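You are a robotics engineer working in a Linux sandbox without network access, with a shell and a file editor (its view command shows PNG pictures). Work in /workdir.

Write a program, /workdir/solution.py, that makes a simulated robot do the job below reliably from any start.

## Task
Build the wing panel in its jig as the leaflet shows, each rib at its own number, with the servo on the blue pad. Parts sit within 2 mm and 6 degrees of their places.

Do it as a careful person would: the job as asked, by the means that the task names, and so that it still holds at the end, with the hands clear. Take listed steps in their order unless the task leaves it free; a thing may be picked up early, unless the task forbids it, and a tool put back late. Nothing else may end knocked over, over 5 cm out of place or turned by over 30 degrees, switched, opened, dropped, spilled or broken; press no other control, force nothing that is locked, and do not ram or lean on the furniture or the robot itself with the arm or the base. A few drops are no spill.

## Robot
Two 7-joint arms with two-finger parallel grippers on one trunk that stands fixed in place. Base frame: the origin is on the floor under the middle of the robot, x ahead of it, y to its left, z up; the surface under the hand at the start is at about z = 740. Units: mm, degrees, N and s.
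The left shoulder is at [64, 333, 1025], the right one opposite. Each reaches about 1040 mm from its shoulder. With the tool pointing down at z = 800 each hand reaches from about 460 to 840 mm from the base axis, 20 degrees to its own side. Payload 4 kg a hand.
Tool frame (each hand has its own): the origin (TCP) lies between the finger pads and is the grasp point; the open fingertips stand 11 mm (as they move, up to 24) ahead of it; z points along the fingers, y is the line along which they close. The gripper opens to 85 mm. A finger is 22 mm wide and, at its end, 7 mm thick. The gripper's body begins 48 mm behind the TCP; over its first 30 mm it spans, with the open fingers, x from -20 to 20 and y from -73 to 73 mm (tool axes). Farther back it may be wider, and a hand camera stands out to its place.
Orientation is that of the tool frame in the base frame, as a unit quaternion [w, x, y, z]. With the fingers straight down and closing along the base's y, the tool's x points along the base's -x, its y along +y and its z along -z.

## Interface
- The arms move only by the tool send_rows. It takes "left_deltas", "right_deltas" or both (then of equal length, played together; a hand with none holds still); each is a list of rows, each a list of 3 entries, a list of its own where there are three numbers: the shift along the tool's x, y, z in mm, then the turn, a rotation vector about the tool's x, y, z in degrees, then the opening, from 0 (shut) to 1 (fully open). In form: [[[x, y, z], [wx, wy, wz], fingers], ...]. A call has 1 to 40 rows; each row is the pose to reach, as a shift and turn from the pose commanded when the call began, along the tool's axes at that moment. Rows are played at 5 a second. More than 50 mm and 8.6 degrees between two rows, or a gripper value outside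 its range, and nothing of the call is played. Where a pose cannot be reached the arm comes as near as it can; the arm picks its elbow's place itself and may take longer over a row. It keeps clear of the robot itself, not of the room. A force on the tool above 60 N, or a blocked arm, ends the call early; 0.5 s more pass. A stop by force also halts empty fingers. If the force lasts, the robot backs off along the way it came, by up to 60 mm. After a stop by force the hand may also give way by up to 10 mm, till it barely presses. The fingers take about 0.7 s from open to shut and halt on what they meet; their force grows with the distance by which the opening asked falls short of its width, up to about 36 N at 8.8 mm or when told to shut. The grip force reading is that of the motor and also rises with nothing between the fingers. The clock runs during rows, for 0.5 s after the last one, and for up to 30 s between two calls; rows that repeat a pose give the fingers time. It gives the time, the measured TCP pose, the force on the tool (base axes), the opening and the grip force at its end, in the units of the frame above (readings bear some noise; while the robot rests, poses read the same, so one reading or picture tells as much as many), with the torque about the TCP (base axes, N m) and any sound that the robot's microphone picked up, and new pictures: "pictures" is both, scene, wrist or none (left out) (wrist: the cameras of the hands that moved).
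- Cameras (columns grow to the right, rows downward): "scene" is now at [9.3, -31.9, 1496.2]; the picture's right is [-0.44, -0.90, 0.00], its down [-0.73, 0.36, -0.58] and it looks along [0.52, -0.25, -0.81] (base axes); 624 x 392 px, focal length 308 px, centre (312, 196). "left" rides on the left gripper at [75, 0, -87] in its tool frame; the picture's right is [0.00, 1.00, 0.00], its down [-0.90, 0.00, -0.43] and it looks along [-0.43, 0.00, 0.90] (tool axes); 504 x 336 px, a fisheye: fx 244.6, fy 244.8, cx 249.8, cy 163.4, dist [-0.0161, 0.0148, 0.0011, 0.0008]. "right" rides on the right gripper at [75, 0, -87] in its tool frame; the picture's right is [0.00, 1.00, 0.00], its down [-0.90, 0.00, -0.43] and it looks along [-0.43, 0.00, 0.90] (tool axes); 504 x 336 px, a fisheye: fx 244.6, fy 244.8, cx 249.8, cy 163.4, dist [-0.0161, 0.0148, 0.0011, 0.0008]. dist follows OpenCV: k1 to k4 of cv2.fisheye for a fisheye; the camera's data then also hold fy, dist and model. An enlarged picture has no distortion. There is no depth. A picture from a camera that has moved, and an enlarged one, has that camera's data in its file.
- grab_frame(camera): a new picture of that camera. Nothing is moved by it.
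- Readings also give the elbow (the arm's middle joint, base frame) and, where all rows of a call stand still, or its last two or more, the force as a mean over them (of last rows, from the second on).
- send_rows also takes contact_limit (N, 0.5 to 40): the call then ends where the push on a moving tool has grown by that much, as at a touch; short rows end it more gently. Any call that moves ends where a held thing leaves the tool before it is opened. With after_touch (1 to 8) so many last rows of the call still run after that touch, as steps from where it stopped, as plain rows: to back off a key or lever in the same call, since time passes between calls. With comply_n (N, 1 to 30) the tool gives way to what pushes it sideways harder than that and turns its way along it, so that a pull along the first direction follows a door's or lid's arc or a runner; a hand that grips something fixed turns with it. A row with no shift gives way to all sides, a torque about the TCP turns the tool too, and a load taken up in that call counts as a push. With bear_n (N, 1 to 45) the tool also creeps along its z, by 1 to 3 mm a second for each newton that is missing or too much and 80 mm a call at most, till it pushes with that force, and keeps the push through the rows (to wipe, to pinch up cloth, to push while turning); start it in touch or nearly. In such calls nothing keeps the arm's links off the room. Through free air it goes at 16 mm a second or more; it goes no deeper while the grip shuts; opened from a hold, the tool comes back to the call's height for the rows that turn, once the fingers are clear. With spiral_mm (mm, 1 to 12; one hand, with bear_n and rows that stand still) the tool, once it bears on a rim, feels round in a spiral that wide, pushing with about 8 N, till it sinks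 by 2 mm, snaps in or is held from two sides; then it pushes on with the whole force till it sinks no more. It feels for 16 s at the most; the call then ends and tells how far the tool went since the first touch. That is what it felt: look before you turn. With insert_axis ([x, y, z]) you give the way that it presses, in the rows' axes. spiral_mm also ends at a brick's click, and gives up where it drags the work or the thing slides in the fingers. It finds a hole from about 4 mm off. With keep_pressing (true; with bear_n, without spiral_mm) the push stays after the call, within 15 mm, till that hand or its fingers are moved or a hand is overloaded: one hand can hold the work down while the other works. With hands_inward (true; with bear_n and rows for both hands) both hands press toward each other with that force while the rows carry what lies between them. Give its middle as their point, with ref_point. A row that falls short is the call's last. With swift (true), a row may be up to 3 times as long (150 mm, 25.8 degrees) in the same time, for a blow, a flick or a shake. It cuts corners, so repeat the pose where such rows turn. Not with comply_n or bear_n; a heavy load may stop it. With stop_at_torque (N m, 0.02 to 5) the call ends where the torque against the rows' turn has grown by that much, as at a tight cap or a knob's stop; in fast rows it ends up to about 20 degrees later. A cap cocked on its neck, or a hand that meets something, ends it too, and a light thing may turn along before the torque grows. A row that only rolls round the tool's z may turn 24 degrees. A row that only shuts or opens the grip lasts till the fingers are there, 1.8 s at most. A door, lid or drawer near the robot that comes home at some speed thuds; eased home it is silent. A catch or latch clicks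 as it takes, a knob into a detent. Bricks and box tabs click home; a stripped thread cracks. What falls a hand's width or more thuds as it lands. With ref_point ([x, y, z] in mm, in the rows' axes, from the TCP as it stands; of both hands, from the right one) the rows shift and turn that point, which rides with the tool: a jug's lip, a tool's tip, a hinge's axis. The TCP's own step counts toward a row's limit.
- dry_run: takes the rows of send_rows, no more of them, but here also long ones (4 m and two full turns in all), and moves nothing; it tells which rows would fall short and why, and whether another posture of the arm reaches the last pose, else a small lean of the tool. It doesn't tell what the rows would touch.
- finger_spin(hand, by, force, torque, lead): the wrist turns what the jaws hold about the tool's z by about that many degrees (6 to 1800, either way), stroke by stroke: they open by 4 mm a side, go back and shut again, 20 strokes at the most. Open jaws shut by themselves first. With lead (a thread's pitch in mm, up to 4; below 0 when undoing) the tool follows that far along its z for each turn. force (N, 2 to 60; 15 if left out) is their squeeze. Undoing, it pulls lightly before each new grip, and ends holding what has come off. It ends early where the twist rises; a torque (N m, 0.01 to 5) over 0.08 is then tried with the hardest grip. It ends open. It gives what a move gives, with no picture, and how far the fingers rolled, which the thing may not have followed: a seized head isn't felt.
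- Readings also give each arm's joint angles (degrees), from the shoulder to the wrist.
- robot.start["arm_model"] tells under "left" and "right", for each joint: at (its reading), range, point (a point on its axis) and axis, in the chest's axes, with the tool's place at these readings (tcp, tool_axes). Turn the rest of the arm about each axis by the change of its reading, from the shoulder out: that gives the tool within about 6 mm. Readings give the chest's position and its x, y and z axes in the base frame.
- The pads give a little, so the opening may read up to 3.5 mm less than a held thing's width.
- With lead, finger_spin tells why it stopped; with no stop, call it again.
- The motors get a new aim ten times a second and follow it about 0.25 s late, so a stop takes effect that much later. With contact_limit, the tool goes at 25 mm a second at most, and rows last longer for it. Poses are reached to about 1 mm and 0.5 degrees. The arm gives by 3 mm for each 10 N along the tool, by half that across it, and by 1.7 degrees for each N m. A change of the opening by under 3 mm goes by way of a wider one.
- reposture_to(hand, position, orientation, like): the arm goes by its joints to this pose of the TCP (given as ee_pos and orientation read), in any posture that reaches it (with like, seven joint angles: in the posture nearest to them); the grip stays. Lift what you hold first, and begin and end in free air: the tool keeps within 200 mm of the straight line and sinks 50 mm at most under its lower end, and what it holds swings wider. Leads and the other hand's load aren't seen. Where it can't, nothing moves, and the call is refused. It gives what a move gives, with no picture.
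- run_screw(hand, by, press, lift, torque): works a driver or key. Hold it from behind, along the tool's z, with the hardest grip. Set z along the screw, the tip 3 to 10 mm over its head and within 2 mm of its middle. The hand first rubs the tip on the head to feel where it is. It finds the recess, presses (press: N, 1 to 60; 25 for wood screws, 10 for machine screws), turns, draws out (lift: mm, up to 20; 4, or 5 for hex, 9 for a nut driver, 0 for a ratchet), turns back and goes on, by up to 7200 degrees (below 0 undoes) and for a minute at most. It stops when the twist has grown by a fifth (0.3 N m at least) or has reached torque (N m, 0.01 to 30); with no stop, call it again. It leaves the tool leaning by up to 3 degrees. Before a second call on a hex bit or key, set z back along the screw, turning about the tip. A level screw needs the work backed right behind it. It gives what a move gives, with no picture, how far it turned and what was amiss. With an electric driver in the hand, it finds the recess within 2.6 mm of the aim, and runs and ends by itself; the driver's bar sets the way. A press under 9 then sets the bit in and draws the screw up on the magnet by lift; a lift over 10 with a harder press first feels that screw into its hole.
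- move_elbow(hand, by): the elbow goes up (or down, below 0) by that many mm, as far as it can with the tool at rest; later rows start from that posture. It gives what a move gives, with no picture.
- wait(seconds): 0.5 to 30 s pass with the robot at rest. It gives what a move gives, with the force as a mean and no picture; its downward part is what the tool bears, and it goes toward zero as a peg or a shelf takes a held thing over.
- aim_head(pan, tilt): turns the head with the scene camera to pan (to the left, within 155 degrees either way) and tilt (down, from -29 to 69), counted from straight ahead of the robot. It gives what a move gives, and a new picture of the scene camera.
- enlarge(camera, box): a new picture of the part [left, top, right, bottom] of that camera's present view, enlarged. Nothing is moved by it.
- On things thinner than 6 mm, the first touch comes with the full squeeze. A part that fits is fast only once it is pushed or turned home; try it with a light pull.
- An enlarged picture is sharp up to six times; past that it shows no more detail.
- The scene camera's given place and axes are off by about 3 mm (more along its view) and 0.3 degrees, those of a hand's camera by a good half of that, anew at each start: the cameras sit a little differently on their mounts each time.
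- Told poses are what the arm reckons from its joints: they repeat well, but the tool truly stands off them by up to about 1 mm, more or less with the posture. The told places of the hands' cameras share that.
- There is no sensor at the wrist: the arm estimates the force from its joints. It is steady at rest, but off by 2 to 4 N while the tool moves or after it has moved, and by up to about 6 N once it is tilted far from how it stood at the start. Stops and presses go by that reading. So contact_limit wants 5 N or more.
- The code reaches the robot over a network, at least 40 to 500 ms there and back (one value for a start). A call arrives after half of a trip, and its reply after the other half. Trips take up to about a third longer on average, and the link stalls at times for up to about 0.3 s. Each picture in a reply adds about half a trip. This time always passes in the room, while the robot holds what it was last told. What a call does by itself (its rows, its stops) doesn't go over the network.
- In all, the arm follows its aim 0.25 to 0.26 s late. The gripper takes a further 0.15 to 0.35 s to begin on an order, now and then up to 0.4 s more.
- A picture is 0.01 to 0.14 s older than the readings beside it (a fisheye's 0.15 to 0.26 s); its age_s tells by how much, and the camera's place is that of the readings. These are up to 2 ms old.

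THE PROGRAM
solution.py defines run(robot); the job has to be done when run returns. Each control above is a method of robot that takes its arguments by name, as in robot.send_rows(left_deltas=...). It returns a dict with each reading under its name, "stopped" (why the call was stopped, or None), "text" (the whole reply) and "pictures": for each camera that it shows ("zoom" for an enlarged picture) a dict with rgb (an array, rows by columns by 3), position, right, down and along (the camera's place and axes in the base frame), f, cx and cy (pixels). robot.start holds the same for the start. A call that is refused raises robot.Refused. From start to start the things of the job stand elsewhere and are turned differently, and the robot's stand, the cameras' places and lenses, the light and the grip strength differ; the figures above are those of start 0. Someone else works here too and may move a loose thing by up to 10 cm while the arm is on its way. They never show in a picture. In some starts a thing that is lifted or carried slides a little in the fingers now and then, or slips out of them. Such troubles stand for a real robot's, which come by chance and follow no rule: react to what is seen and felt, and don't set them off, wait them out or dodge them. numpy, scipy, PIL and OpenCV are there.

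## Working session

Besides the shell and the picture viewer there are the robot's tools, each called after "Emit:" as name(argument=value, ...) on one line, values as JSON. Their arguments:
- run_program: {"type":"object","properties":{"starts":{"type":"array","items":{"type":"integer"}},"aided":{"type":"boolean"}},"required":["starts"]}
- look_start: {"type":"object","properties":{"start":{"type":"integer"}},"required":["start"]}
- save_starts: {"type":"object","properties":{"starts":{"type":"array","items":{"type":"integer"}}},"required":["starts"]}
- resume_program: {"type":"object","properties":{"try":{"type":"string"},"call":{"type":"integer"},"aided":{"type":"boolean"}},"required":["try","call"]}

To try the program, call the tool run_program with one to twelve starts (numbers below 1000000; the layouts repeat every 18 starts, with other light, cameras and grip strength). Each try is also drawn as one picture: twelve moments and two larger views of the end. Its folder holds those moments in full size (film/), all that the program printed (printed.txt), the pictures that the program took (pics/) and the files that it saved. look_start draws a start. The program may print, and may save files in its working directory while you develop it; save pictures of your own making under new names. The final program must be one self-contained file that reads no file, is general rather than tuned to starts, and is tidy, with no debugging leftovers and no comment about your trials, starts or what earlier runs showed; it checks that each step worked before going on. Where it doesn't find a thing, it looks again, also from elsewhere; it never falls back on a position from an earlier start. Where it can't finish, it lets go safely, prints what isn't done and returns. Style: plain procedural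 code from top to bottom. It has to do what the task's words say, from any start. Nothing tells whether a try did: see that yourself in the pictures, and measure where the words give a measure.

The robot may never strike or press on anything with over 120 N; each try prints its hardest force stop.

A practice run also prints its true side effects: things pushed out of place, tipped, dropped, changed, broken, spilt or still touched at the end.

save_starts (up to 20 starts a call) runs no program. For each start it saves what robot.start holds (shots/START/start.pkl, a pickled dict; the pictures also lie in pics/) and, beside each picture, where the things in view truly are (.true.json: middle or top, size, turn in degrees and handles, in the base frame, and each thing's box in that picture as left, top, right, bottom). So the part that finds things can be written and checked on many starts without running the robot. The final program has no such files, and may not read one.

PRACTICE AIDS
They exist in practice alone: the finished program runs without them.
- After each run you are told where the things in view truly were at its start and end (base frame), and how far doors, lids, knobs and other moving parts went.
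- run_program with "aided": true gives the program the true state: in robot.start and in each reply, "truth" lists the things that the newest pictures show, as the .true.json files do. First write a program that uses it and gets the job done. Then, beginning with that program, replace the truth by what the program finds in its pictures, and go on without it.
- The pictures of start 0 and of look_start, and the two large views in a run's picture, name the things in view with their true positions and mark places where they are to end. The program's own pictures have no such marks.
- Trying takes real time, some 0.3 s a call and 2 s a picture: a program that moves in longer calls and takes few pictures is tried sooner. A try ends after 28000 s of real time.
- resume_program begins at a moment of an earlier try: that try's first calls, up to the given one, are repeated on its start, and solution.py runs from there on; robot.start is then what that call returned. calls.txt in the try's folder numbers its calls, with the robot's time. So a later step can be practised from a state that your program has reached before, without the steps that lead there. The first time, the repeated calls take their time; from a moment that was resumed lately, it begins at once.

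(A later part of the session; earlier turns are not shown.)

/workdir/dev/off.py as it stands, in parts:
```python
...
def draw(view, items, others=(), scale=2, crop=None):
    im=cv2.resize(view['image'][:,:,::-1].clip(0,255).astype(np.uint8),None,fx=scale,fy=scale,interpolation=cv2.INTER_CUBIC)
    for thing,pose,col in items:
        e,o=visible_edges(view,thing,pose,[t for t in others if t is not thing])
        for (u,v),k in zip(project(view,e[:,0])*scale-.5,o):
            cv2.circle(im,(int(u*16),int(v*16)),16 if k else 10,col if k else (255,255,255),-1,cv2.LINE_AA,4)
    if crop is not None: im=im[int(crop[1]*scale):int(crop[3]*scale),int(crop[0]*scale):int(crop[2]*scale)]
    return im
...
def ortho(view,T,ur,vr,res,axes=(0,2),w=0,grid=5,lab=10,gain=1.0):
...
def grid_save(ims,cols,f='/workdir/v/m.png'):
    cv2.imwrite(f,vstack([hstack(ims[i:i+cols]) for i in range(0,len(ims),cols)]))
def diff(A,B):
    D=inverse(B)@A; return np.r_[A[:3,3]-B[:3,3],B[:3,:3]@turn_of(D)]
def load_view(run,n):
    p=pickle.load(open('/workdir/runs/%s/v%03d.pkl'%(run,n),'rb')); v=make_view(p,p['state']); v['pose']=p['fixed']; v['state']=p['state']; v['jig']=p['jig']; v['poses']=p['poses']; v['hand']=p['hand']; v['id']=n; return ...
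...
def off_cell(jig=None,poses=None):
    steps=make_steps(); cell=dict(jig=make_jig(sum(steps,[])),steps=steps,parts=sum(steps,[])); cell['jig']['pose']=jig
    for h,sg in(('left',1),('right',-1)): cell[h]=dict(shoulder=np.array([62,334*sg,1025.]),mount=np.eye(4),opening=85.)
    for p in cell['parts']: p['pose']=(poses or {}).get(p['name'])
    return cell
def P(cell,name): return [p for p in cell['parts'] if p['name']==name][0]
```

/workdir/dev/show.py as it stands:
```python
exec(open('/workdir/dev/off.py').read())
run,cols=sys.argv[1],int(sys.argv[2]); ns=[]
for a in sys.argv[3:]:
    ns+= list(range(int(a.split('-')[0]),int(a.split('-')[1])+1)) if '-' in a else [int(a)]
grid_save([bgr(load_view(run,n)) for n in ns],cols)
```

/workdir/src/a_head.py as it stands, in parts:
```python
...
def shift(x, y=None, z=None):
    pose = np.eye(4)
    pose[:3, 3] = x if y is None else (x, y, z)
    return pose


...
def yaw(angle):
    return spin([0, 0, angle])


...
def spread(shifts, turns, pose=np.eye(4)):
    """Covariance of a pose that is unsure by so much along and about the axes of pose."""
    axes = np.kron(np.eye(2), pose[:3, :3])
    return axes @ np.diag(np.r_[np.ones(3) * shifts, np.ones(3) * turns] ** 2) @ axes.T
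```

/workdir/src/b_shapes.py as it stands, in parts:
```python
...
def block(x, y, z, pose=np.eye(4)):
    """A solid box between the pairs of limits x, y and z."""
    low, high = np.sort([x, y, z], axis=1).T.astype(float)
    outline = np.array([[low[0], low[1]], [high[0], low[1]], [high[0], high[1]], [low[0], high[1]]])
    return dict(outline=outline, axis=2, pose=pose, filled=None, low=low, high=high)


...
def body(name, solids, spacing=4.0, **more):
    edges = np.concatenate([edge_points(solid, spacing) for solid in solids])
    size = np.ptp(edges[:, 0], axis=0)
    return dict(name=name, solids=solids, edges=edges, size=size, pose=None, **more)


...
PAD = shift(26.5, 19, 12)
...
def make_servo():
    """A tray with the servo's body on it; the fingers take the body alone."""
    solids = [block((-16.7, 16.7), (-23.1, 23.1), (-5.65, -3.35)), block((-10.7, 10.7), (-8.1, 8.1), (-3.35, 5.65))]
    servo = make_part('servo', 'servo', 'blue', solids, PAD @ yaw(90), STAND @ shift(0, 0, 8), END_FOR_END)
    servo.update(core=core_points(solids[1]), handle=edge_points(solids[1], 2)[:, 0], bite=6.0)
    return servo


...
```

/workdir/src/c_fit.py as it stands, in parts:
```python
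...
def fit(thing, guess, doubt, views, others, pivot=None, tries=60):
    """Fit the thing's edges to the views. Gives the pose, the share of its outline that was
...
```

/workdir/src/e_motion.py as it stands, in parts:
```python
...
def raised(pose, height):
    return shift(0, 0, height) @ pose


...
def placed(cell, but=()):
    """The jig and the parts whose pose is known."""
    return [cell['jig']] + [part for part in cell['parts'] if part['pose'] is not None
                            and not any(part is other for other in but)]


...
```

```bash
cd /workdir/runs/013_start3; grep -v -E '^ *[0-9.]+ +(\.|view) ' log.txt | cut -c1-170 | head -190
```

```text
  41.2 JIG [ 521.14 -379.3   767.35] [ 0.01 -0.11  0.12] mount [-0.65  1.33  3.41]
  45.0    anchor 0.00 0
  61.5    anchor 0.00 0
  61.5   confirm dark comb True 0.73 411 [  20.  -263.     1.7] y0.0 p0.0 r2
  61.5   confirm red comb True 0.68 448 [  19.4 -291.9    0.1] y0.0 p0.1 r-0
  61.5   confirm leading edge True 0.87 260 [  19.9 -232.1   -0.1] y0.1 p0.0 r7
  61.5   confirm trailing edge True 0.81 356 [  20.3 -327.8   -2.3] y0.0 p-0.1 r-2
  61.5   confirm rib 1 True 0.73 218 [101.8 304.9   1.5] y-0.0 p0.2 r1
  61.5   confirm rib 2 True 0.71 206 [101.7 384.4   1.7] y0.0 p-0.0 r2
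  61.5   confirm rib 3 True 0.73 206 [101.8 265.2   1.5] y0.0 p0.1 r-0
  61.5   confirm rib 4 True 0.72 200 [101.6 344.7   1.5] y0.0 p0.1 r1
  61.5   confirm rib 5 True 0.72 189 [-81.5 364.5   1.3] y-0.1 p0.2 r2
  61.5   confirm rib 6 True 0.70 190 [-81.5 284.9   1.1] y0.0 p0.1 r1
  61.5   confirm rib 7 True 0.70 161 [-81.3 404.2   1.2] y0.1 p0.1 r-0
  61.5   confirm rib 8 True 0.70 145 [-81.5 245.2   1.1] y0.2 p0.2 r-0
  61.5   confirm rib 9 True 0.63 173 [-81.5 324.7   1.2] y0.0 p0.2 r1
  61.5   confirm carbon spar True 0.77 348 [  20.5 -363.2   -2.9] y-0.0 p-0.2 r0
  61.5   confirm front stringer True 0.78 348 [  20.2 -392.3   -2.7] y-0.0 p-0.1 r2
  61.5   confirm rear stringer True 0.76 348 [  20.1 -421.3   -3.8] y-0.1 p-0.2 r-1
  61.5 SEARCH servo
  90.2   confirm rib 8 True 0.66 271 [-81.4 244.3   1.4] y0.1 p-0.1 r-2
  90.2   match ['servo'] 1 -> servo 0.85 0.85 [-124.3  136.   -10.9] y-6.3 p0.6 r0
 102.5   match ['servo'] 1 -> servo 0.83 0.83 [-124.2  135.5  -11.3] y173.7 p-0.4 r0
 102.5 SEARCHED servo True [-124.2  135.5  -11.3] y173.7 p-0.4 r0
 102.5 ===== dark comb
 115.0   confirm dark comb True 0.74 439 [  20.  -262.1    0.4] y0.1 p-0.0 r1
 115.0   grasp dark comb ('cost 0.6 open 13.3 w 5.0', np.False_, array([ 9.5,  0. , -4.5]), 'h0 s0')
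 139.6   held r 0.90 158 err [-0.46 -0.93 19.5   0.21 -0.14  0.32] tip [10.2  0.5 -4.8]
 142.2   held r 0.88 154 err [-0.91 -0.32 10.16  0.24 -0.23  0.37] tip [10.2  0.7 -5. ]
 146.0   held r 0.88 148 err [ 0.03 -0.31  0.43  0.03 -0.12  0.04] tip [10.1  0.4 -4.7]
 146.0  LOWER dark comb True
 150.2   confirm dark comb True 0.91 335 [ 0.2 -0.3 16.2] y90.1 p0.1 r-0
 150.2  SEAT dark comb True [ 0.23 -0.34 -0.3   0.09 -0.4   0.08] True
 150.2 INSTALLED dark comb True
 150.2 ===== red comb
 165.8    anchor 0.00 0
 165.8   confirm red comb True 0.76 445 [  19.4 -291.8   -0.4] y0.1 p0.0 r-1
 165.8   grasp red comb ('cost 0.6 open 15.1 w 3.0', np.False_, array([ 9.5, -0. , -5.6]), 'h0 s0')
 191.2   held r 0.89 203 err [ 1.92 -0.63 24.57  0.01  0.02 -0.16] tip [ 9.5 -0.6 -5.6]
 193.9   held r 0.92 185 err [ 0.73 -0.3  10.59 -0.04 -0.16 -0.18] tip [ 9.3 -0.3 -5.6]
 196.0   held r 0.92 186 err [ 0.72 -0.41 10.5  -0.02 -0.3  -0.16] tip [ 9.2 -0.3 -5.6]
 199.3   held r 0.92 179 err [ 0.27  0.18  2.66  0.54 -0.4  -0.1 ] tip [ 9.4 -0.5 -5.5]
 199.3  LOWER red comb False
 202.9   held r 0.92 187 err [ 0.31 -0.04  9.54 -0.19  0.04 -0.03] tip [ 9.1 -0.4 -5.6]
 206.8   held r 0.90 179 err [ 0.3   0.16  0.2  -0.16 -0.05 -0.02] tip [ 9.1 -0.6 -5.7]
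 206.8  LOWER red comb True
 211.0   confirm red comb True 0.88 341 [52.2  0.3 14.4] y-90.1 p0.1 r-1
 211.0  SEAT red comb True [ 0.25  0.35 -0.1  -0.09  0.51 -0.05] True
 211.0 INSTALLED red comb True
 211.0 ===== leading edge
 223.9   confirm leading edge True 0.85 355 [  19.1 -231.    -0.6] y0.0 p0.2 r18
 223.9   grasp leading edge ('cost 1.3 open 21.3 w 8.0', np.False_, array([-0. , -0. , -6.9]), 'h0 s0')
 248.4   held r 0.64 126 err [ 0.71 -0.46 26.32 -0.7  -0.12  0.18] tip [ 0.3  0.6 -8.4]
 251.0   held r 0.76 126 err [-0.52  0.44  9.16  0.14 -0.17  0.1 ] tip [ 0.4  0.7 -8.3]
 254.7   held r 0.82 121 err [ 0.48 -0.28 -0.12 -0.23  0.54 -0.03] tip [ 0.7  0.7 -7.6]
 254.7  LOWER leading edge True
 259.7   confirm leading edge True 0.75 273 [-46.    0.1  14.5] y90.0 p-0.1 r2
 259.7  SEAT leading edge True [ 0.45  0.12 -0.03 -0.07  2.13  0.01] True
 259.7 INSTALLED leading edge True
 259.7 ===== trailing edge
 276.6    anchor 0.00 0
 276.6   confirm trailing edge True 0.82 356 [  19.9 -328.    -2.5] y0.0 p-0.0 r-2
 276.6   grasp trailing edge ('cost 0.4 open 30.0 w 18.0', np.False_, array([ 0. , -0. , -5.6]), 'h0 s2')
 301.0   held r 0.80 186 err [-0.71 -1.3  23.85 -0.21  0.7  -0.23] tip [ 1.  -0.  -5.3]
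 303.7   held r 0.74 174 err [-0.22  0.53  9.32 -0.01  0.32  0.27] tip [ 0.9 -0.3 -5.5]
 307.2   held r 0.78 164 err [-0.06 -0.53  0.57 -0.08  0.22 -0.03] tip [ 1.1 -0.3 -5.3]
 307.2  LOWER trailing edge True
 312.1   confirm trailing edge True 0.70 296 [113.9  -0.7  12.7] y81.0 p-0.1 r-1
 312.1  SEAT trailing edge True [ 0.06 -0.67  0.16 -0.17 -0.59 -0.03] True
 312.1 INSTALLED trailing edge True
 312.1 ===== rib 1
 322.5    anchor 0.00 0
 326.4   confirm rib 1 True 0.70 220 [102.4 304.7   1.5] y-0.1 p0.1 r1
 326.4   grasp rib 1 ('cost 0.3 open 15.0 w 3.0', np.False_, array([-17.,   0.,  -1.]), 'h0 s1')
 346.8   held r 0.86 160 err [-1.08  0.13 24.24 -0.3   0.41  0.22] tip [-16.1  -0.2  -0.1]
 349.2   held r 0.81 158 err [ 0.45 -0.4  16.52  0.02 -0.37  0.18] tip [-16.1  -0.    0.1]
 354.1   held r 0.80 145 err [ 0.49  0.11 -0.34 -0.11 -0.01 -0.05] tip [-16.    0.2   0. ]
 354.1  LOWER rib 1 True
 358.7   confirm rib 1 True 0.80 217 [ 43.4 152.   20.3] y-0.2 p0.0 r-0
 358.7  SEAT rib 1 True [ 0.37  0.03 -0.19 -0.21 -0.03 -0.16] True
 358.7 INSTALLED rib 1 True
 358.7 ===== rib 2
 366.9    anchor 0.00 0
 373.7    anchor 0.00 0
 373.7   confirm rib 2 True 0.73 216 [102.1 385.3  -0.3] y-0.0 p0.2 r1
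 373.7   grasp rib 2 ('cost 0.3 open 15.0 w 3.0', np.False_, array([-14.,  -0.,  -1.]), 'h0 s1')
 395.3   held r 0.86 159 err [ 0.1  -0.22 33.46  0.27 -0.03  0.25] tip [-14.8   0.   -2.6]
 398.0   held r 0.86 159 err [ 0.23  0.03 15.09  0.06  0.04 -0.11] tip [-14.7   0.1  -2.4]
 403.1   held r 0.79 145 err [ 0.13  0.17 -0.19 -0.15 -0.07 -0.07] tip [-14.9   0.1  -2.6]
 403.1  LOWER rib 2 True
 407.4   confirm rib 2 True 0.81 213 [ 40.2 114.2  20.3] y-0.2 p0.1 r-0
 407.4  SEAT rib 2 True [ 0.18  0.2  -0.22 -0.4  -0.08 -0.23] True
 407.4 INSTALLED rib 2 True
 407.4 ===== rib 3
 422.6   confirm rib 3 True 0.74 208 [101.7 264.4   0.6] y-0.1 p0.2 r1
 422.6   grasp rib 3 ('cost 0.2 open 15.0 w 3.0', np.False_, array([-11.,  -0.,  -1.]), 'h0 s1')
 443.7   held r 0.85 151 err [ 0.11  0.31 31.77 -0.    0.15  0.06] tip [-11.1  -0.2  -0. ]
 446.4   held r 0.88 151 err [ 0.35  0.3  15.93  0.02  0.03  0.09] tip [-11.5   0.   -0.1]
 448.5   held r 0.87 151 err [ 0.32  0.31 15.89 -0.01  0.04  0.1 ] tip [-11.3   0.    0.1]
 453.8   held r 0.80 134 err [ 0.01 -0.03 -0.3  -0.27 -0.03  0.24] tip [-11.3  -0.2   0.3]
 453.8  LOWER rib 3 True
 458.0   confirm rib 3 True 0.81 201 [37.1 76.1 20.3] y-0.0 p0.0 r-0
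 458.0  SEAT rib 3 True [ 0.12  0.09 -0.22 -0.36 -0.02 -0.05] True
 458.0 INSTALLED rib 3 True
 458.0 ===== rib 4
 466.7    anchor 0.00 0
 473.5   confirm rib 4 True 0.72 206 [102.  344.5   1.1] y-0.1 p0.0 r1
 473.5   grasp rib 4 ('cost 0.2 open 15.0 w 3.0', np.False_, array([-8., -0., -1.]), 'h0 s1')
 495.9   held r 0.86 148 err [-1.03  0.09 32.46 -0.19 -0.5   0.17] tip [-7.6 -0.3 -0.3]
 498.6   held r 0.88 147 err [ 0.45 -0.12 16.22  0.16 -0.09  0.16] tip [-7.7 -0.1 -0.3]
 503.5   held r 0.84 133 err [ 0.27  0.29 -0.46 -0.13 -0.1   0.24] tip [-7.8 -0.3 -0.3]
 503.5  LOWER rib 4 True
 508.2   confirm rib 4 True 0.82 199 [34.1 38.3 20.2] y0.1 p0.0 r-0
 508.2  SEAT rib 4 True [ 0.06  0.34 -0.3  -0.2  -0.01  0.08] True
 508.2 INSTALLED rib 4 True
 508.2 ===== rib 5
 517.1    anchor 0.00 0
 523.9    anchor 0.00 0
 523.9   confirm rib 5 True 0.69 196 [-82.2 365.6  -0.4] y0.0 p0.2 r0
 523.9   grasp rib 5 ('cost 0.3 open 15.0 w 3.0', np.False_, array([-5., -0., -1.]), 'h0 s0')
 546.9   held r 0.84 137 err [-0.66 -0.03 32.98 -0.18  0.19 -0.17] tip [-5.3 -0.2 -2.4]
 549.7   held r 0.88 138 err [ 0.53 -0.27 15.84 -0.13  0.13 -0.19] tip [-5.6 -0.3 -2.3]
 555.0   held r 0.83 121 err [-0.58 -0.07 -0.3  -0.57  0.17 -0.14] tip [-5.6 -0.2 -2.3]
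 555.0  LOWER rib 5 True
 559.2   confirm rib 5 True 0.83 185 [30.5 -0.4 20.2] y-0.3 p-0.0 r-1
 559.2  SEAT rib 5 True [-0.51 -0.37 -0.3  -0.65  0.05 -0.3 ] True
 559.2 INSTALLED rib 5 True
 559.2 ===== rib 6
 568.4    anchor 0.00 0
 572.3   confirm rib 6 True 0.70 190 [-81.7 284.7   2.2] y-0.0 p-0.0 r1
 572.3   grasp rib 6 ('cost 0.3 open 15.0 w 3.0', np.False_, array([-2., -0., -1.]), 'h0 s1')
 596.9   held r 0.84 134 err [-0.63 -0.11 30.45 -0.1   0.25 -0.22] tip [-1.2 -0.3  1.4]
 599.5   held r 0.86 134 err [ 0.48  0.54 15.76 -0.31  0.16 -0.11] tip [-1.3 -0.2  1.2]
 604.2   held r 0.80 120 err [ 0.29 -0.1  -0.34 -0.08  0.01 -0.02] tip [-1.4 -0.4  1.2]
 604.2  LOWER rib 6 True
 608.4   confirm rib 6 True 0.81 188 [ 28.3 -37.9  20.2] y-0.2 p0.0 r-0
 608.4  SEAT rib 6 True [ 0.27  0.07 -0.29 -0.23 -0.01 -0.22] True
 608.4 INSTALLED rib 6 True
 608.4 ===== rib 7
 617.4    anchor 0.00 0
 624.2    anchor 0.00 0
 624.2   confirm rib 7 True 0.74 185 [-82.2 405.7  -0.7] y0.0 p0.1 r0
 624.2   grasp rib 7 ('cost 1.5 open 15.0 w 3.0', np.False_, array([ 1., -0., -1.]), 'h0 s0')
 648.1   held r 0.82 128 err [-2.59 -0.2  32.91  0.21  0.41 -0.19] tip [ 1.4 -0.4 -1.5]
 650.8   held r 0.85 128 err [ 0.76  0.4  16.67 -0.07 -0.02  0.48] tip [ 1.3 -0.2 -1.7]
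 655.9   held r 0.80 102 err [-0.31  0.39 -0.38 -0.01  0.17  0.19] tip [ 1.4 -0.4 -1.6]
 655.9  LOWER rib 7 True
 660.1   confirm rib 7 True 0.80 168 [ 24.7 -75.3  20.1] y-0.1 p-0.0 r0
 660.1  SEAT rib 7 True [-0.28  0.68 -0.37  0.02  0.01 -0.08] True
 660.1 INSTALLED rib 7 True
 660.1 ===== rib 8
 673.0   confirm rib 8 True 0.75 174 [-81.5 244.2   0.5] y-0.1 p0.1 r0
 673.0   grasp rib 8 ('cost 0.2 open 15.0 w 3.0', np.False_, array([ 4., -0., -1.]), 'h0 s0')
 697.9   held r 0.84 118 err [ 0.09  1.15 31.32  0.17 -0.48  0.19] tip [ 4.8 -0.5 -0.5]
 700.5   held r 0.83 120 err [ 1.62 -0.   15.65 -0.1   0.08  0.28] tip [ 4.8 -0.3 -0.9]
 705.0   held r 0.75 87 err [ 0.33  0.48 -0.4  -0.16 -0.08  0.29] tip [ 4.6 -0.4 -0.5]
 705.0  LOWER rib 8 True
 709.2   confirm rib 8 True 0.78 152 [  22.3 -113.3   20.2] y0.1 p0.1 r-0
 709.2  SEAT rib 8 True [ 0.25  0.67 -0.34 -0.14 -0.09  0.08] True
 709.2 INSTALLED rib 8 True
 709.2 ===== rib 9
 718.2    anchor 0.00 0
 725.0   confirm rib 9 True 0.70 172 [-81.8 325.    1.7] y0.0 p0.1 r0
 725.0   grasp rib 9 ('cost 0.3 open 15.0 w 3.0', np.False_, array([ 7., -0., -1.]), 'h0 s0')
 748.2   held r 0.83 117 err [-1.22  0.53 31.25 -0.2  -0.37 -0.03] tip [ 7.  -0.8  0.6]
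 750.9   held r 0.83 118 err [-0.61  0.44 16.86 -0.01 -0.02  0.02] tip [ 7.  -0.3  0.4]
 752.9   held r 0.80 118 err [ 0.25 -0.06 15.86  0.11 -0.21  0.05] tip [ 7.  -0.8  0.5]
 755.0   held r 0.81 118 err [ 0.19 -0.03 15.79  0.25 -0.18  0.01] tip [ 7.2 -0.8  0.6]
 760.2   held r 0.77 81 err [-0.3  -0.16 -0.24 -0.34  0.11  0.02] tip [ 7.  -0.5  0.5]
 760.2  LOWER rib 9 True
 764.4   confirm rib 9 True 0.78 149 [  18.8 -152.1   20.2] y-0.2 p0.1 r-1
 764.4  SEAT rib 9 True [-0.18 -0.11 -0.35 -0.7  -0.13 -0.15] True
 764.4 INSTALLED rib 9 True
 764.4 ===== servo
 780.3   confirm servo True 0.88 116 [-124.3  135.9  -11.3] y173.7 p0.0 r-0
 780.3   grasp servo ('cost 0.2 open 24.2 w 16.2', np.False_, array([-0. , -0. , -0.9]), 'h-6 s0')
 806.2   held r 0.83 48 err [-0.21 -0.31 30.48  0.06  0.15  0.05] tip [-0.9  0.3 -0. ]
 808.7   held r 0.77 48 err [-0.04  1.02 22.01  0.22  0.19  0.07] tip [-0.4  0.4 -0.3]
 814.2   held r 0.84 11 err [ 0.44  0.24  1.45 -1.36 -0.24 -0.03] tip [-0.9  0.4 -0.2]
 814.2  LOWER servo False
 818.1   held r 0.85 48 err [ 0.37  0.31 22.19  1.35 -0.08  0.06] tip [-0.3  0.6 -0.2]
 820.2   held r 0.84 48 err [-0.16 -0.69 22.24  0.5   0.05  0.07] tip [-0.2  0.5 -0.4]
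 825.6   held r 0.81 13 err [ 0.48 -0.74  1.49 -1.57 -0.08  0.05] tip [-0.8  0.3 -0.5]
 825.6  LOWER servo False
 829.5   held r 0.81 48 err [ 0.04  0.98 21.84  1.13  0.03  0.03] tip [-0.2  0.6 -0.2]
 831.6   held r 0.82 48 err [ 0.04 -0.04 21.98  0.21  0.1   0.01] tip [-0.3  0.7 -0.2]
 836.2   held r 0.80 17 err [ 1.44  0.12  6.76 -1.73 -0.52 -0.04] tip [-0.7 -0.  -0.5]
 836.2  LOWER servo False
 840.2   held r 0.87 47 err [-0.71 -0.18 22.26  1.84 -0.65 -0.2 ] tip [-0.6  0.4 -0.7]
 842.3   held r 0.92 47 err [-0.38 -0.72 21.94  0.09 -0.28 -0.2 ] tip [-0.4  0.3 -0.5]
```

View /workdir/runs/013_start3/film.png

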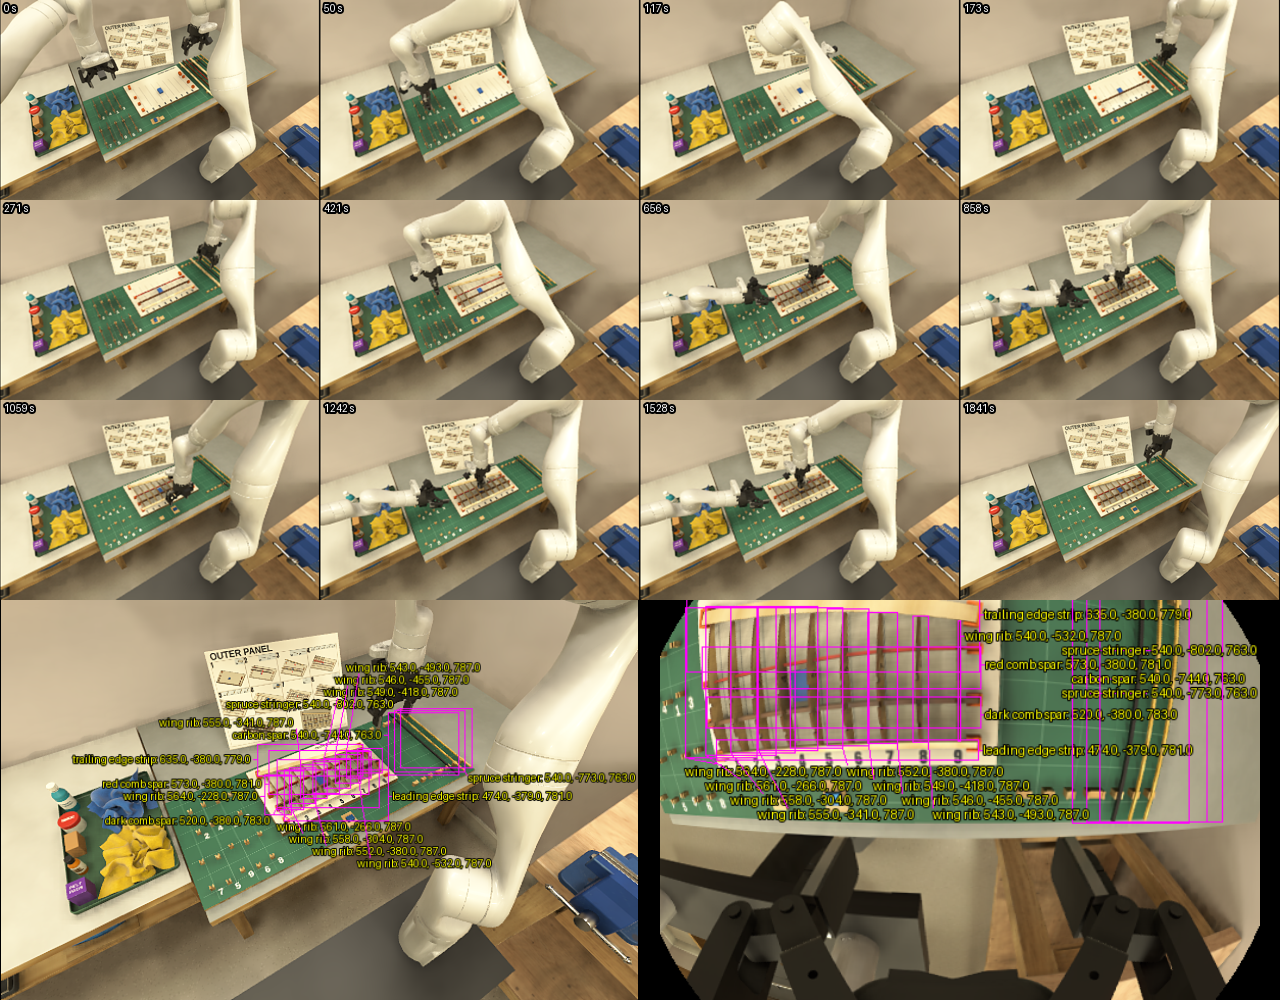

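```bash
cd /workdir/runs/013_start3; ls | grep -c pkl; ls -la --time-style=full-iso | sed -n '1,12p'; tail -3 calls.txt; awk '$1>800 && $1<845' log.txt | cut -c1-190
```

```text
506
total 307124
drwxr-xr-x  4 agent agent   16384 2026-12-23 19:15:22.592733373 +0000 .
drwxr-xr-x 24 agent agent    4096 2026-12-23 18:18:21.140608322 +0000 ..
-rw-r--r--  1 agent agent   26191 1970-01-01 00:00:00.000000000 +0000 calls.txt
drwxr-xr-x  2 agent agent    4096 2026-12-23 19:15:22.484733370 +0000 film
-rw-r--r--  1 agent agent 1789046 1970-01-01 00:00:00.000000000 +0000 film.png
-rw-r--r--  1 agent agent  117384 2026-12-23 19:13:53.040730100 +0000 log.txt
drwxr-xr-x  2 agent agent   36864 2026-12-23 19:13:28.365891012 +0000 pics
-rw-r--r--  1 agent agent     276 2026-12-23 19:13:49.274798956 +0000 printed.txt
-rw-r--r--  1 agent agent   72727 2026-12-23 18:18:21.148307927 +0000 solution.py
-rw-r--r--  1 agent agent  510234 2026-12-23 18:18:42.346475354 +0000 v001.pkl
-rw-r--r--  1 agent agent  510393 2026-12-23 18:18:50.453562071 +0000 v002.pkl
1166 1835.8 s send_rows
1167 1837.1 s send_rows
1168 1840.6 s send_rows
 801.5    . r 15 [26.6 19.  71.8] h90 s0 res [0.2 0.4 0.  0.2 0.  0. ] F [-1.2, -1.5, 0.0] gap 16.8 
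 806.2    . l 19 [ 30.  231.8  95.3] h-90 s65 res [ 0.3  0.3  0.2 -0.   0.2  0.1] F [2.6, -2.2, -0.1] gap 85.2 
 806.2    view 188 left 
 806.2    view 189 right 
 806.2    view 190 left zoom
 806.2   held r 0.83 48 err [-0.21 -0.31 30.48  0.06  0.15  0.05] tip [-0.9  0.3 -0. ]
 808.7    . r 3 [26.8 19.8 63.6] h90 s0 res [ 0.2  0.6 -0.2  0.1  0.1  0. ] F [-2.5, -0.9, 0.3] gap 16.8 
 808.7    view 191 right 
 808.7    view 192 left zoom
 808.7   held r 0.77 48 err [-0.04  1.02 22.01  0.22  0.19  0.07] tip [-0.4  0.4 -0.3]
 814.2    . r 19 [26.8 19.4 35.8] h90 s0 res [ 0.3  0.7  7.1 -0.2 -0.2 -0. ] F [-2.0, -1.3, 1.8] gap 16.8 row 19 (right hand): the force on the tool changed by as mu
 814.2    view 193 right 
 814.2    view 194 left zoom
 814.2   held r 0.84 11 err [ 0.44  0.24  1.45 -1.36 -0.24 -0.03] tip [-0.9  0.4 -0.2]
 814.2  LOWER servo False
 816.8    . r 6 [27.2 20.1 62. ] h90 s1 res [-0.4 -0.4 -0.4  0.3  0.3  0.1] F [-0.9, -1.1, -0.3] gap 16.8 
 818.1    . r 3 [26.9 19.4 63.5] h90 s1 res [ 0.5 -0.3  0.1  0.1 -0.1  0.1] F [-1.0, -0.2, -1.7] gap 16.8 
 818.1    view 195 right 
 818.1    view 196 left zoom
 818.1   held r 0.85 48 err [ 0.37  0.31 22.19  1.35 -0.08  0.06] tip [-0.3  0.6 -0.2]
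 820.2    . r 3 [27.1 19.3 63.4] h90 s0 res [-0.3 -0.8  0.1  0.1  0.   0.1] F [-0.6, 0.0, -0.8] gap 16.8 
 820.2    view 197 right 
 820.2    view 198 left zoom
 820.2   held r 0.84 48 err [-0.16 -0.69 22.24  0.5   0.05  0.07] tip [-0.2  0.5 -0.4]
 825.6    . r 19 [26.9 19.4 35.7] h90 s0 res [ 0.3 -0.1  6.9 -0.1 -0.   0.1] F [-1.5, -0.9, 0.3] gap 16.8 row 19 (right hand): the force on the tool changed by as mu
 825.6    view 199 right 
 825.6    view 200 left zoom
 825.6   held r 0.81 13 err [ 0.48 -0.74  1.49 -1.57 -0.08  0.05] tip [-0.8  0.3 -0.5]
 825.6  LOWER servo False
 828.2    . r 6 [27.  19.3 61.5] h90 s1 res [-0.6 -0.2  0.   0.1  0.1 -0. ] F [-1.2, -0.6, -0.7] gap 16.8 
 829.5    . r 3 [27.1 19.8 63.1] h90 s1 res [-0.   0.   0.2  0.1  0.1  0.1] F [-2.3, -0.6, 0.0] gap 16.8 
 829.5    view 201 right 
 829.5    view 202 left zoom
 829.5   held r 0.81 48 err [ 0.04  0.98 21.84  1.13  0.03  0.03] tip [-0.2  0.6 -0.2]
 831.6    . r 3 [27.4 19.7 63.5] h90 s0 res [-0.1 -0.3 -0.1 -0.2  0.2  0. ] F [-1.3, -1.4, -1.8] gap 16.8 
 831.6    view 203 right 
 831.6    view 204 left zoom
 831.6   held r 0.82 48 err [ 0.04 -0.04 21.98  0.21  0.1   0.01] tip [-0.3  0.7 -0.2]
 836.2    . r 19 [27.5 19.9 35.9] h90 s0 res [ 0.2  0.1 12.   0.1 -0.3  0. ] F [-0.2, -0.8, 0.5] gap 16.8 row 15 (right hand): the force on the tool changed by as mu
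 836.2    view 205 right 
 836.2    view 206 left zoom
 836.2   held r 0.80 17 err [ 1.44  0.12  6.76 -1.73 -0.52 -0.04] tip [-0.7 -0.  -0.5]
 836.2  LOWER servo False
 838.9    . r 6 [27.2 19.6 66.6] h90 s2 res [-0.4  0.3  0.6  0.   0.4 -0. ] F [-1.3, -0.8, -0.4] gap 16.8 
 840.2    . r 3 [26.2 18.7 63.2] h90 s1 res [ 0.1  0.   0.   0.1  0.1 -0. ] F [-1.9, -0.4, 0.1] gap 16.8 
 840.2    view 207 right 
 840.2    view 208 left zoom
 840.2   held r 0.87 47 err [-0.71 -0.18 22.26  1.84 -0.65 -0.2 ] tip [-0.6  0.4 -0.7]
 842.3    . r 3 [26.9 19.3 62.9] h90 s1 res [-0.1 -0.4  0.2 -0.2 -0.1 -0.2] F [-1.0, -2.2, 0.4] gap 16.8 
 842.3    view 209 right 
 842.3    view 210 left zoom
 842.3   held r 0.92 47 err [-0.38 -0.72 21.94  0.09 -0.28 -0.2 ] tip [-0.4  0.3 -0.5]
```

```bash
cd /workdir/runs/013_start3; python3 - <<'E'
import os,re
t0=os.path.getmtime('solution.py')
T={}
for l in open('log.txt'):
    m=re.match(r'\s*([\d.]+)\s+view (\d+) (.*)',l)
    if m: T[int(m[2])]=(float(m[1]),m[3])
for n in list(range(1,4))+list(range(20,62))+[100,150,188,250,300,400,506]:
    print(n,T[n],'%.1f'%(os.path.getmtime('v%03d.pkl'%n)-t0))
E
cd /workdir; python3 dev/show.py 013_start3 3 191 192 193 194 199 200; df -h /workdir | tail -1; nproc
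```

```text
1 (16.2, 'right ') 21.2
2 (21.2, 'right ') 29.3
3 (28.6, 'right ') 39.2
20 (139.6, 'left ') 203.5
21 (139.6, 'right ') 205.6
22 (139.6, 'left zoom') 207.8
23 (142.2, 'right ') 212.2
24 (142.2, 'left zoom') 214.2
25 (146.0, 'right ') 224.7
26 (146.0, 'left zoom') 227.1
27 (150.2, 'right ') 236.9
28 (150.2, 'left zoom') 238.7
29 (162.0, 'right ') 252.6
30 (165.8, 'right ') 258.1
31 (173.8, 'right ') 268.5
32 (191.2, 'left ') 306.2
33 (191.2, 'right ') 308.3
34 (191.2, 'left zoom') 310.5
35 (193.9, 'right ') 317.8
36 (193.9, 'left zoom') 320.0
37 (196.0, 'right ') 325.0
38 (196.0, 'left zoom') 327.2
39 (199.3, 'right ') 337.6
40 (199.3, 'left zoom') 340.4
41 (202.9, 'right ') 349.3
42 (202.9, 'left zoom') 351.4
43 (206.8, 'right ') 364.0
44 (206.8, 'left zoom') 366.7
45 (211.0, 'right ') 374.1
46 (211.0, 'left zoom') 376.0
47 (219.9, 'right ') 387.8
48 (223.9, 'right ') 393.7
49 (231.6, 'right ') 404.0
50 (248.4, 'left ') 431.7
51 (248.4, 'right ') 433.8
52 (248.4, 'left zoom') 436.0
53 (251.0, 'right ') 440.9
54 (251.0, 'left zoom') 443.5
55 (254.7, 'right ') 452.5
56 (254.7, 'left zoom') 455.0
57 (259.7, 'right ') 463.3
58 (259.7, 'left zoom') 465.1
59 (272.8, 'right ') 480.8
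60 (276.6, 'right ') 486.5
61 (284.2, 'right ') 496.4
100 (443.7, 'left zoom') 793.9
150 (648.1, 'left zoom') 1151.2
188 (806.2, 'left ') 1454.4
250 (1007.2, 'right ') 1850.3
300 (1148.4, 'right ') 2104.6
400 (1522.3, 'left zoom') 2776.1
506 (1817.4, 'left zoom') 3307.2
/dev/vda        252G  2.8G   79G   4% /
2
```

View /workdir/v/m.png

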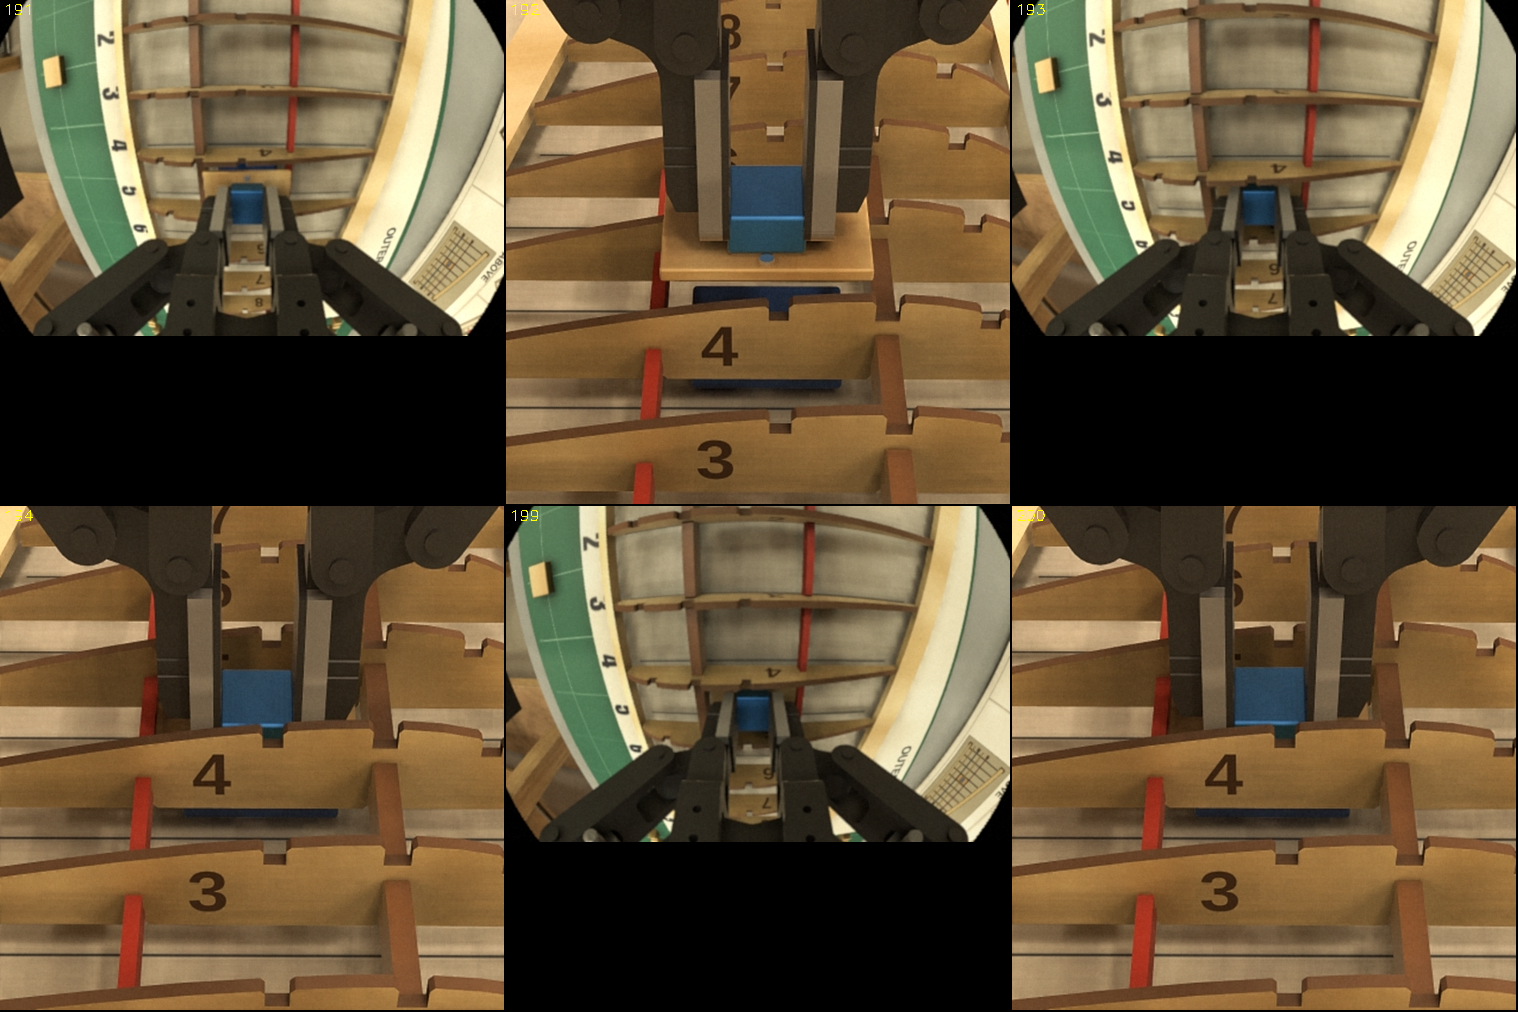

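```bash
cd /workdir/runs; for d in 007* 011*; do echo $d $(stat -c %y $d/solution.py | cut -c12-19) $(stat -c %y $d/printed.txt | cut -c12-19) $(tail -1 $d/calls.txt); done; cd 013_start3; grep -E "held.*err" log.txt | awk '$1>800' | awk '{print}' | grep -B0 -E " (1[0-9]|[0-9]) err" | cut -c1-100 | head -30; grep -E "SEARCH servo" -A40 log.txt | grep view | head; cd /workdir; python3 dev/show.py 013_start3 2 14 16
```

```text
007_start0 15:52:38 16:03:03 147 347.4 s send_rows
007_start10 15:52:37 16:03:13 138 326.3 s send_rows
007_start13 15:53:12 16:02:57 138 330.1 s send_rows
007_start15 15:52:41 16:01:46 138 279.6 s send_rows
007_start2 15:52:37 16:02:18 138 316.3 s send_rows
007_start3 15:53:13 16:02:55 147 321.6 s send_rows
011_start1 17:49:31 17:50:25 37 73.0 s grab_frame
011_start12 17:49:31 17:50:25 33 67.0 s grab_frame
011_start15 17:50:14 17:51:13 35 66.7 s grab_frame
011_start4 17:50:11 17:51:07 33 69.4 s grab_frame
011_start7 17:49:31 17:50:31 37 80.4 s grab_frame
011_start8 17:49:31 17:50:31 34 77.3 s grab_frame
 814.2   held r 0.84 11 err [ 0.44  0.24  1.45 -1.36 -0.24 -0.03] tip [-0.9  0.4 -0.2]
--
 825.6   held r 0.81 13 err [ 0.48 -0.74  1.49 -1.57 -0.08  0.05] tip [-0.8  0.3 -0.5]
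--
 836.2   held r 0.80 17 err [ 1.44  0.12  6.76 -1.73 -0.52 -0.04] tip [-0.7 -0.  -0.5]
--
 847.5   held r 0.87 13 err [-0.47 -1.2   1.49 -1.97  0.12 -0.17] tip [-0.5  0.2 -0.3]
--
 858.1   held r 0.84 17 err [ 0.81 -0.34  6.62 -1.71 -0.19 -0.17] tip [-0.7 -0.  -0.5]
--
 869.3   held r 0.89 11 err [-0.08  0.67  1.5  -1.39  0.11 -0.04] tip [-0.7  0.2 -0.4]
--
 980.3   held r 0.84 17 err [ 0.31 -0.69  1.31 -1.45  0.14  0.1 ] tip [-0.7  0.1 -0.8]
--
 991.7   held r 0.82 14 err [ 0.28  0.45  1.48 -1.18 -0.2   0.01] tip [-0.7  0.1 -0.7]
--
1003.2   held r 0.71 16 err [ 0.54  0.16  1.44 -1.29 -0.01  0.09] tip [-0.7  0.1 -0.5]
--
1014.7   held r 0.79 17 err [-0.21 -0.67  1.26 -1.13 -0.03  0.14] tip [-0.7  0.2 -0.3]
--
1023.9   held r 0.82 16 err [ 0.78 -0.68  1.4  -0.99 -0.16 -0.34] tip [-0.7 -0.  -0.4]
--
1035.3   held r 0.79 12 err [-0.77  0.05  1.24 -1.55  0.34  0.2 ] tip [-0.7  0.1 -0.5]
--
1102.6   held r 0.75 15 err [-0.03 -0.33  1.41 -1.43  0.12  0.3 ] tip [ 0.5  0.1 -1.2]
--
1114.1   held r 0.79 16 err [ 0.38  0.06  1.38 -1.23 -0.05 -0.08] tip [ 0.6  0.  -1. ]
--
1127.7   held r 0.76 14 err [ 0.49  0.22  1.34 -1.71 -0.04  0.  ] tip [ 0.6  0.  -1. ]
--
  73.0    view 9 right 
  82.1    view 10 right 
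  86.1    view 11 right 
  90.2    view 12 right 
  97.4    view 13 right 
  97.4    view 14 right zoom
 102.5    view 15 right 
 102.5    view 16 right zoom
 111.0    view 17 right 
 115.0    view 18 right 
```

View /workdir/v/m.png

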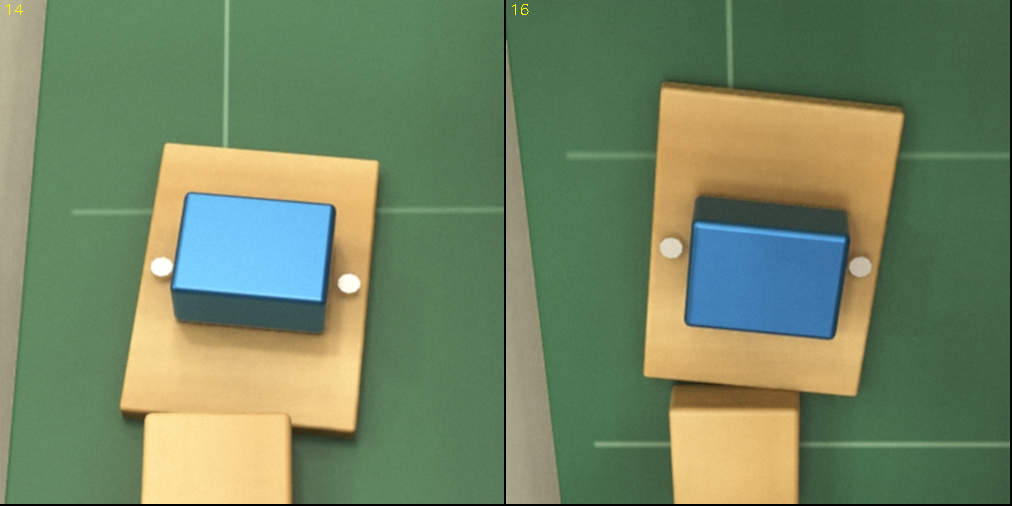

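```bash
cd /workdir; cat > /tmp/a.py <<'E'
exec(open('/workdir/dev/off.py').read())
R='013_start3'
vs=[load_view(R,n) for n in (191,192)]
cell=off_cell(vs[0]['jig'],vs[0]['poses']); s=P(cell,'servo')
g=raised(cell['jig']['pose']@s['place'],22)
f=fit(s,g,spread(1.5,1),vs,placed(cell,[s])); print(f['share'],diff(f['pose'],g))
T=f['pose']
a=ortho(vs[1],T,(-28,28),(-12,10),14,axes=(1,2),w=16.7,grid=2,lab=2,gain=1.3)
b=ortho(vs[1],T,(-28,28),(-12,10),14,axes=(1,2),w=10.7,grid=2,lab=2,gain=1.3)
J=cell['jig']['pose']
c=ortho(vs[1],J,(0,56),(0,22),14,axes=(0,2),w=19-12,grid=2,lab=2,gain=1.3)
grid_save([a,b],1)
E
python3 /tmp/a.py
```

```text
0.7713174832287099 [-0.07  1.47  0.25  0.13 -0.15  0.04]
```

View /workdir/v/m.png

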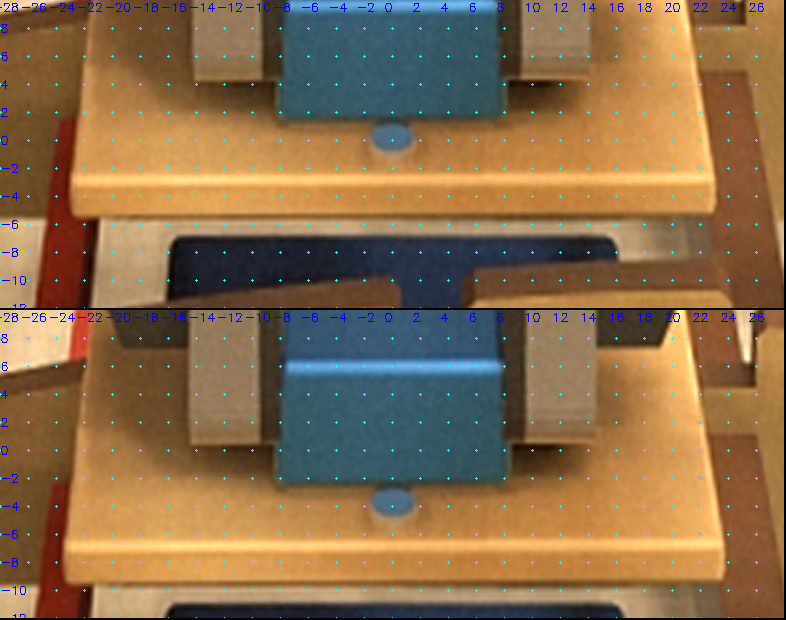

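```bash
cd /workdir; sed -i 's/(-5.65, -3.35)), block((-10.7, 10.7), (-8.1, 8.1), (-3.35, 5.65))/(-6, -3)), block((-10.7, 10.7), (-8.1, 8.1), (-3, 6))/' src/b_shapes.py; cat > /tmp/a.py <<'E'
exec(open('/workdir/dev/off.py').read())
R='013_start3'
vs=[load_view(R,n) for n in (191,192)]
cell=off_cell(vs[0]['jig'],vs[0]['poses']); s=P(cell,'servo'); J=cell['jig']['pose']
g=raised(J@s['place'],22)
f=fit(s,g,spread(1.5,1),vs,placed(cell,[s])); print(f['share'],diff(f['pose'],g))
vs=[load_view(R,n) for n in (13,14,15,16)]
g=J@shift(-124.2,135.5,-12)@yaw(173.7)
f=fit(s,g,spread(1.5,1),vs,[]); print(f['share'],diff(f['pose'],g))
top=block((-18,18),(-12,12),(-0.01,0)); pad=body('pad',[top],2.0)
pad['edges']=pad['edges'][pad['edges'][:,0,2]>-0.001]
for ns in ((27,28),(45,46),(57,58),(21,22),(23,24)):
    vs=[load_view(R,n) for n in ns]
    f=fit(pad,J@PAD,spread(1.5,0.1),vs,[]); print(ns,f['share'],f['count'],diff(f['pose'],J@PAD))
v=load_view(R,28); 
grid_save([draw(v,[(pad,J@PAD,(0,255,0))],scale=2)],1)
E
python3 /tmp/a.py
```

```text
0.7542429685562821 [-0.11  1.37 -0.23  1.62 -0.38 -0.11]
0.803464771675762 [-0.6   0.94 -0.55 -0.12 -0.31  0.13]
(27, 28) 0.8629671083651081 60 [-0.28  0.18  0.68 -0.01 -0.    0.  ]
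(45, 46) 0.86157874592312 48 [-0.05 -0.31 -0.01  0.   -0.    0.  ]
(57, 58) 0.8750190111053648 60 [-0.06  0.71  0.79  0.01  0.01 -0.  ]
(21, 22) 0.8719967508621421 59 [-0.3   0.72  0.39 -0.   -0.    0.  ]
(23, 24) 0.9640574858527907 50 [-0.06  0.48  0.04  0.    0.   -0.  ]
```

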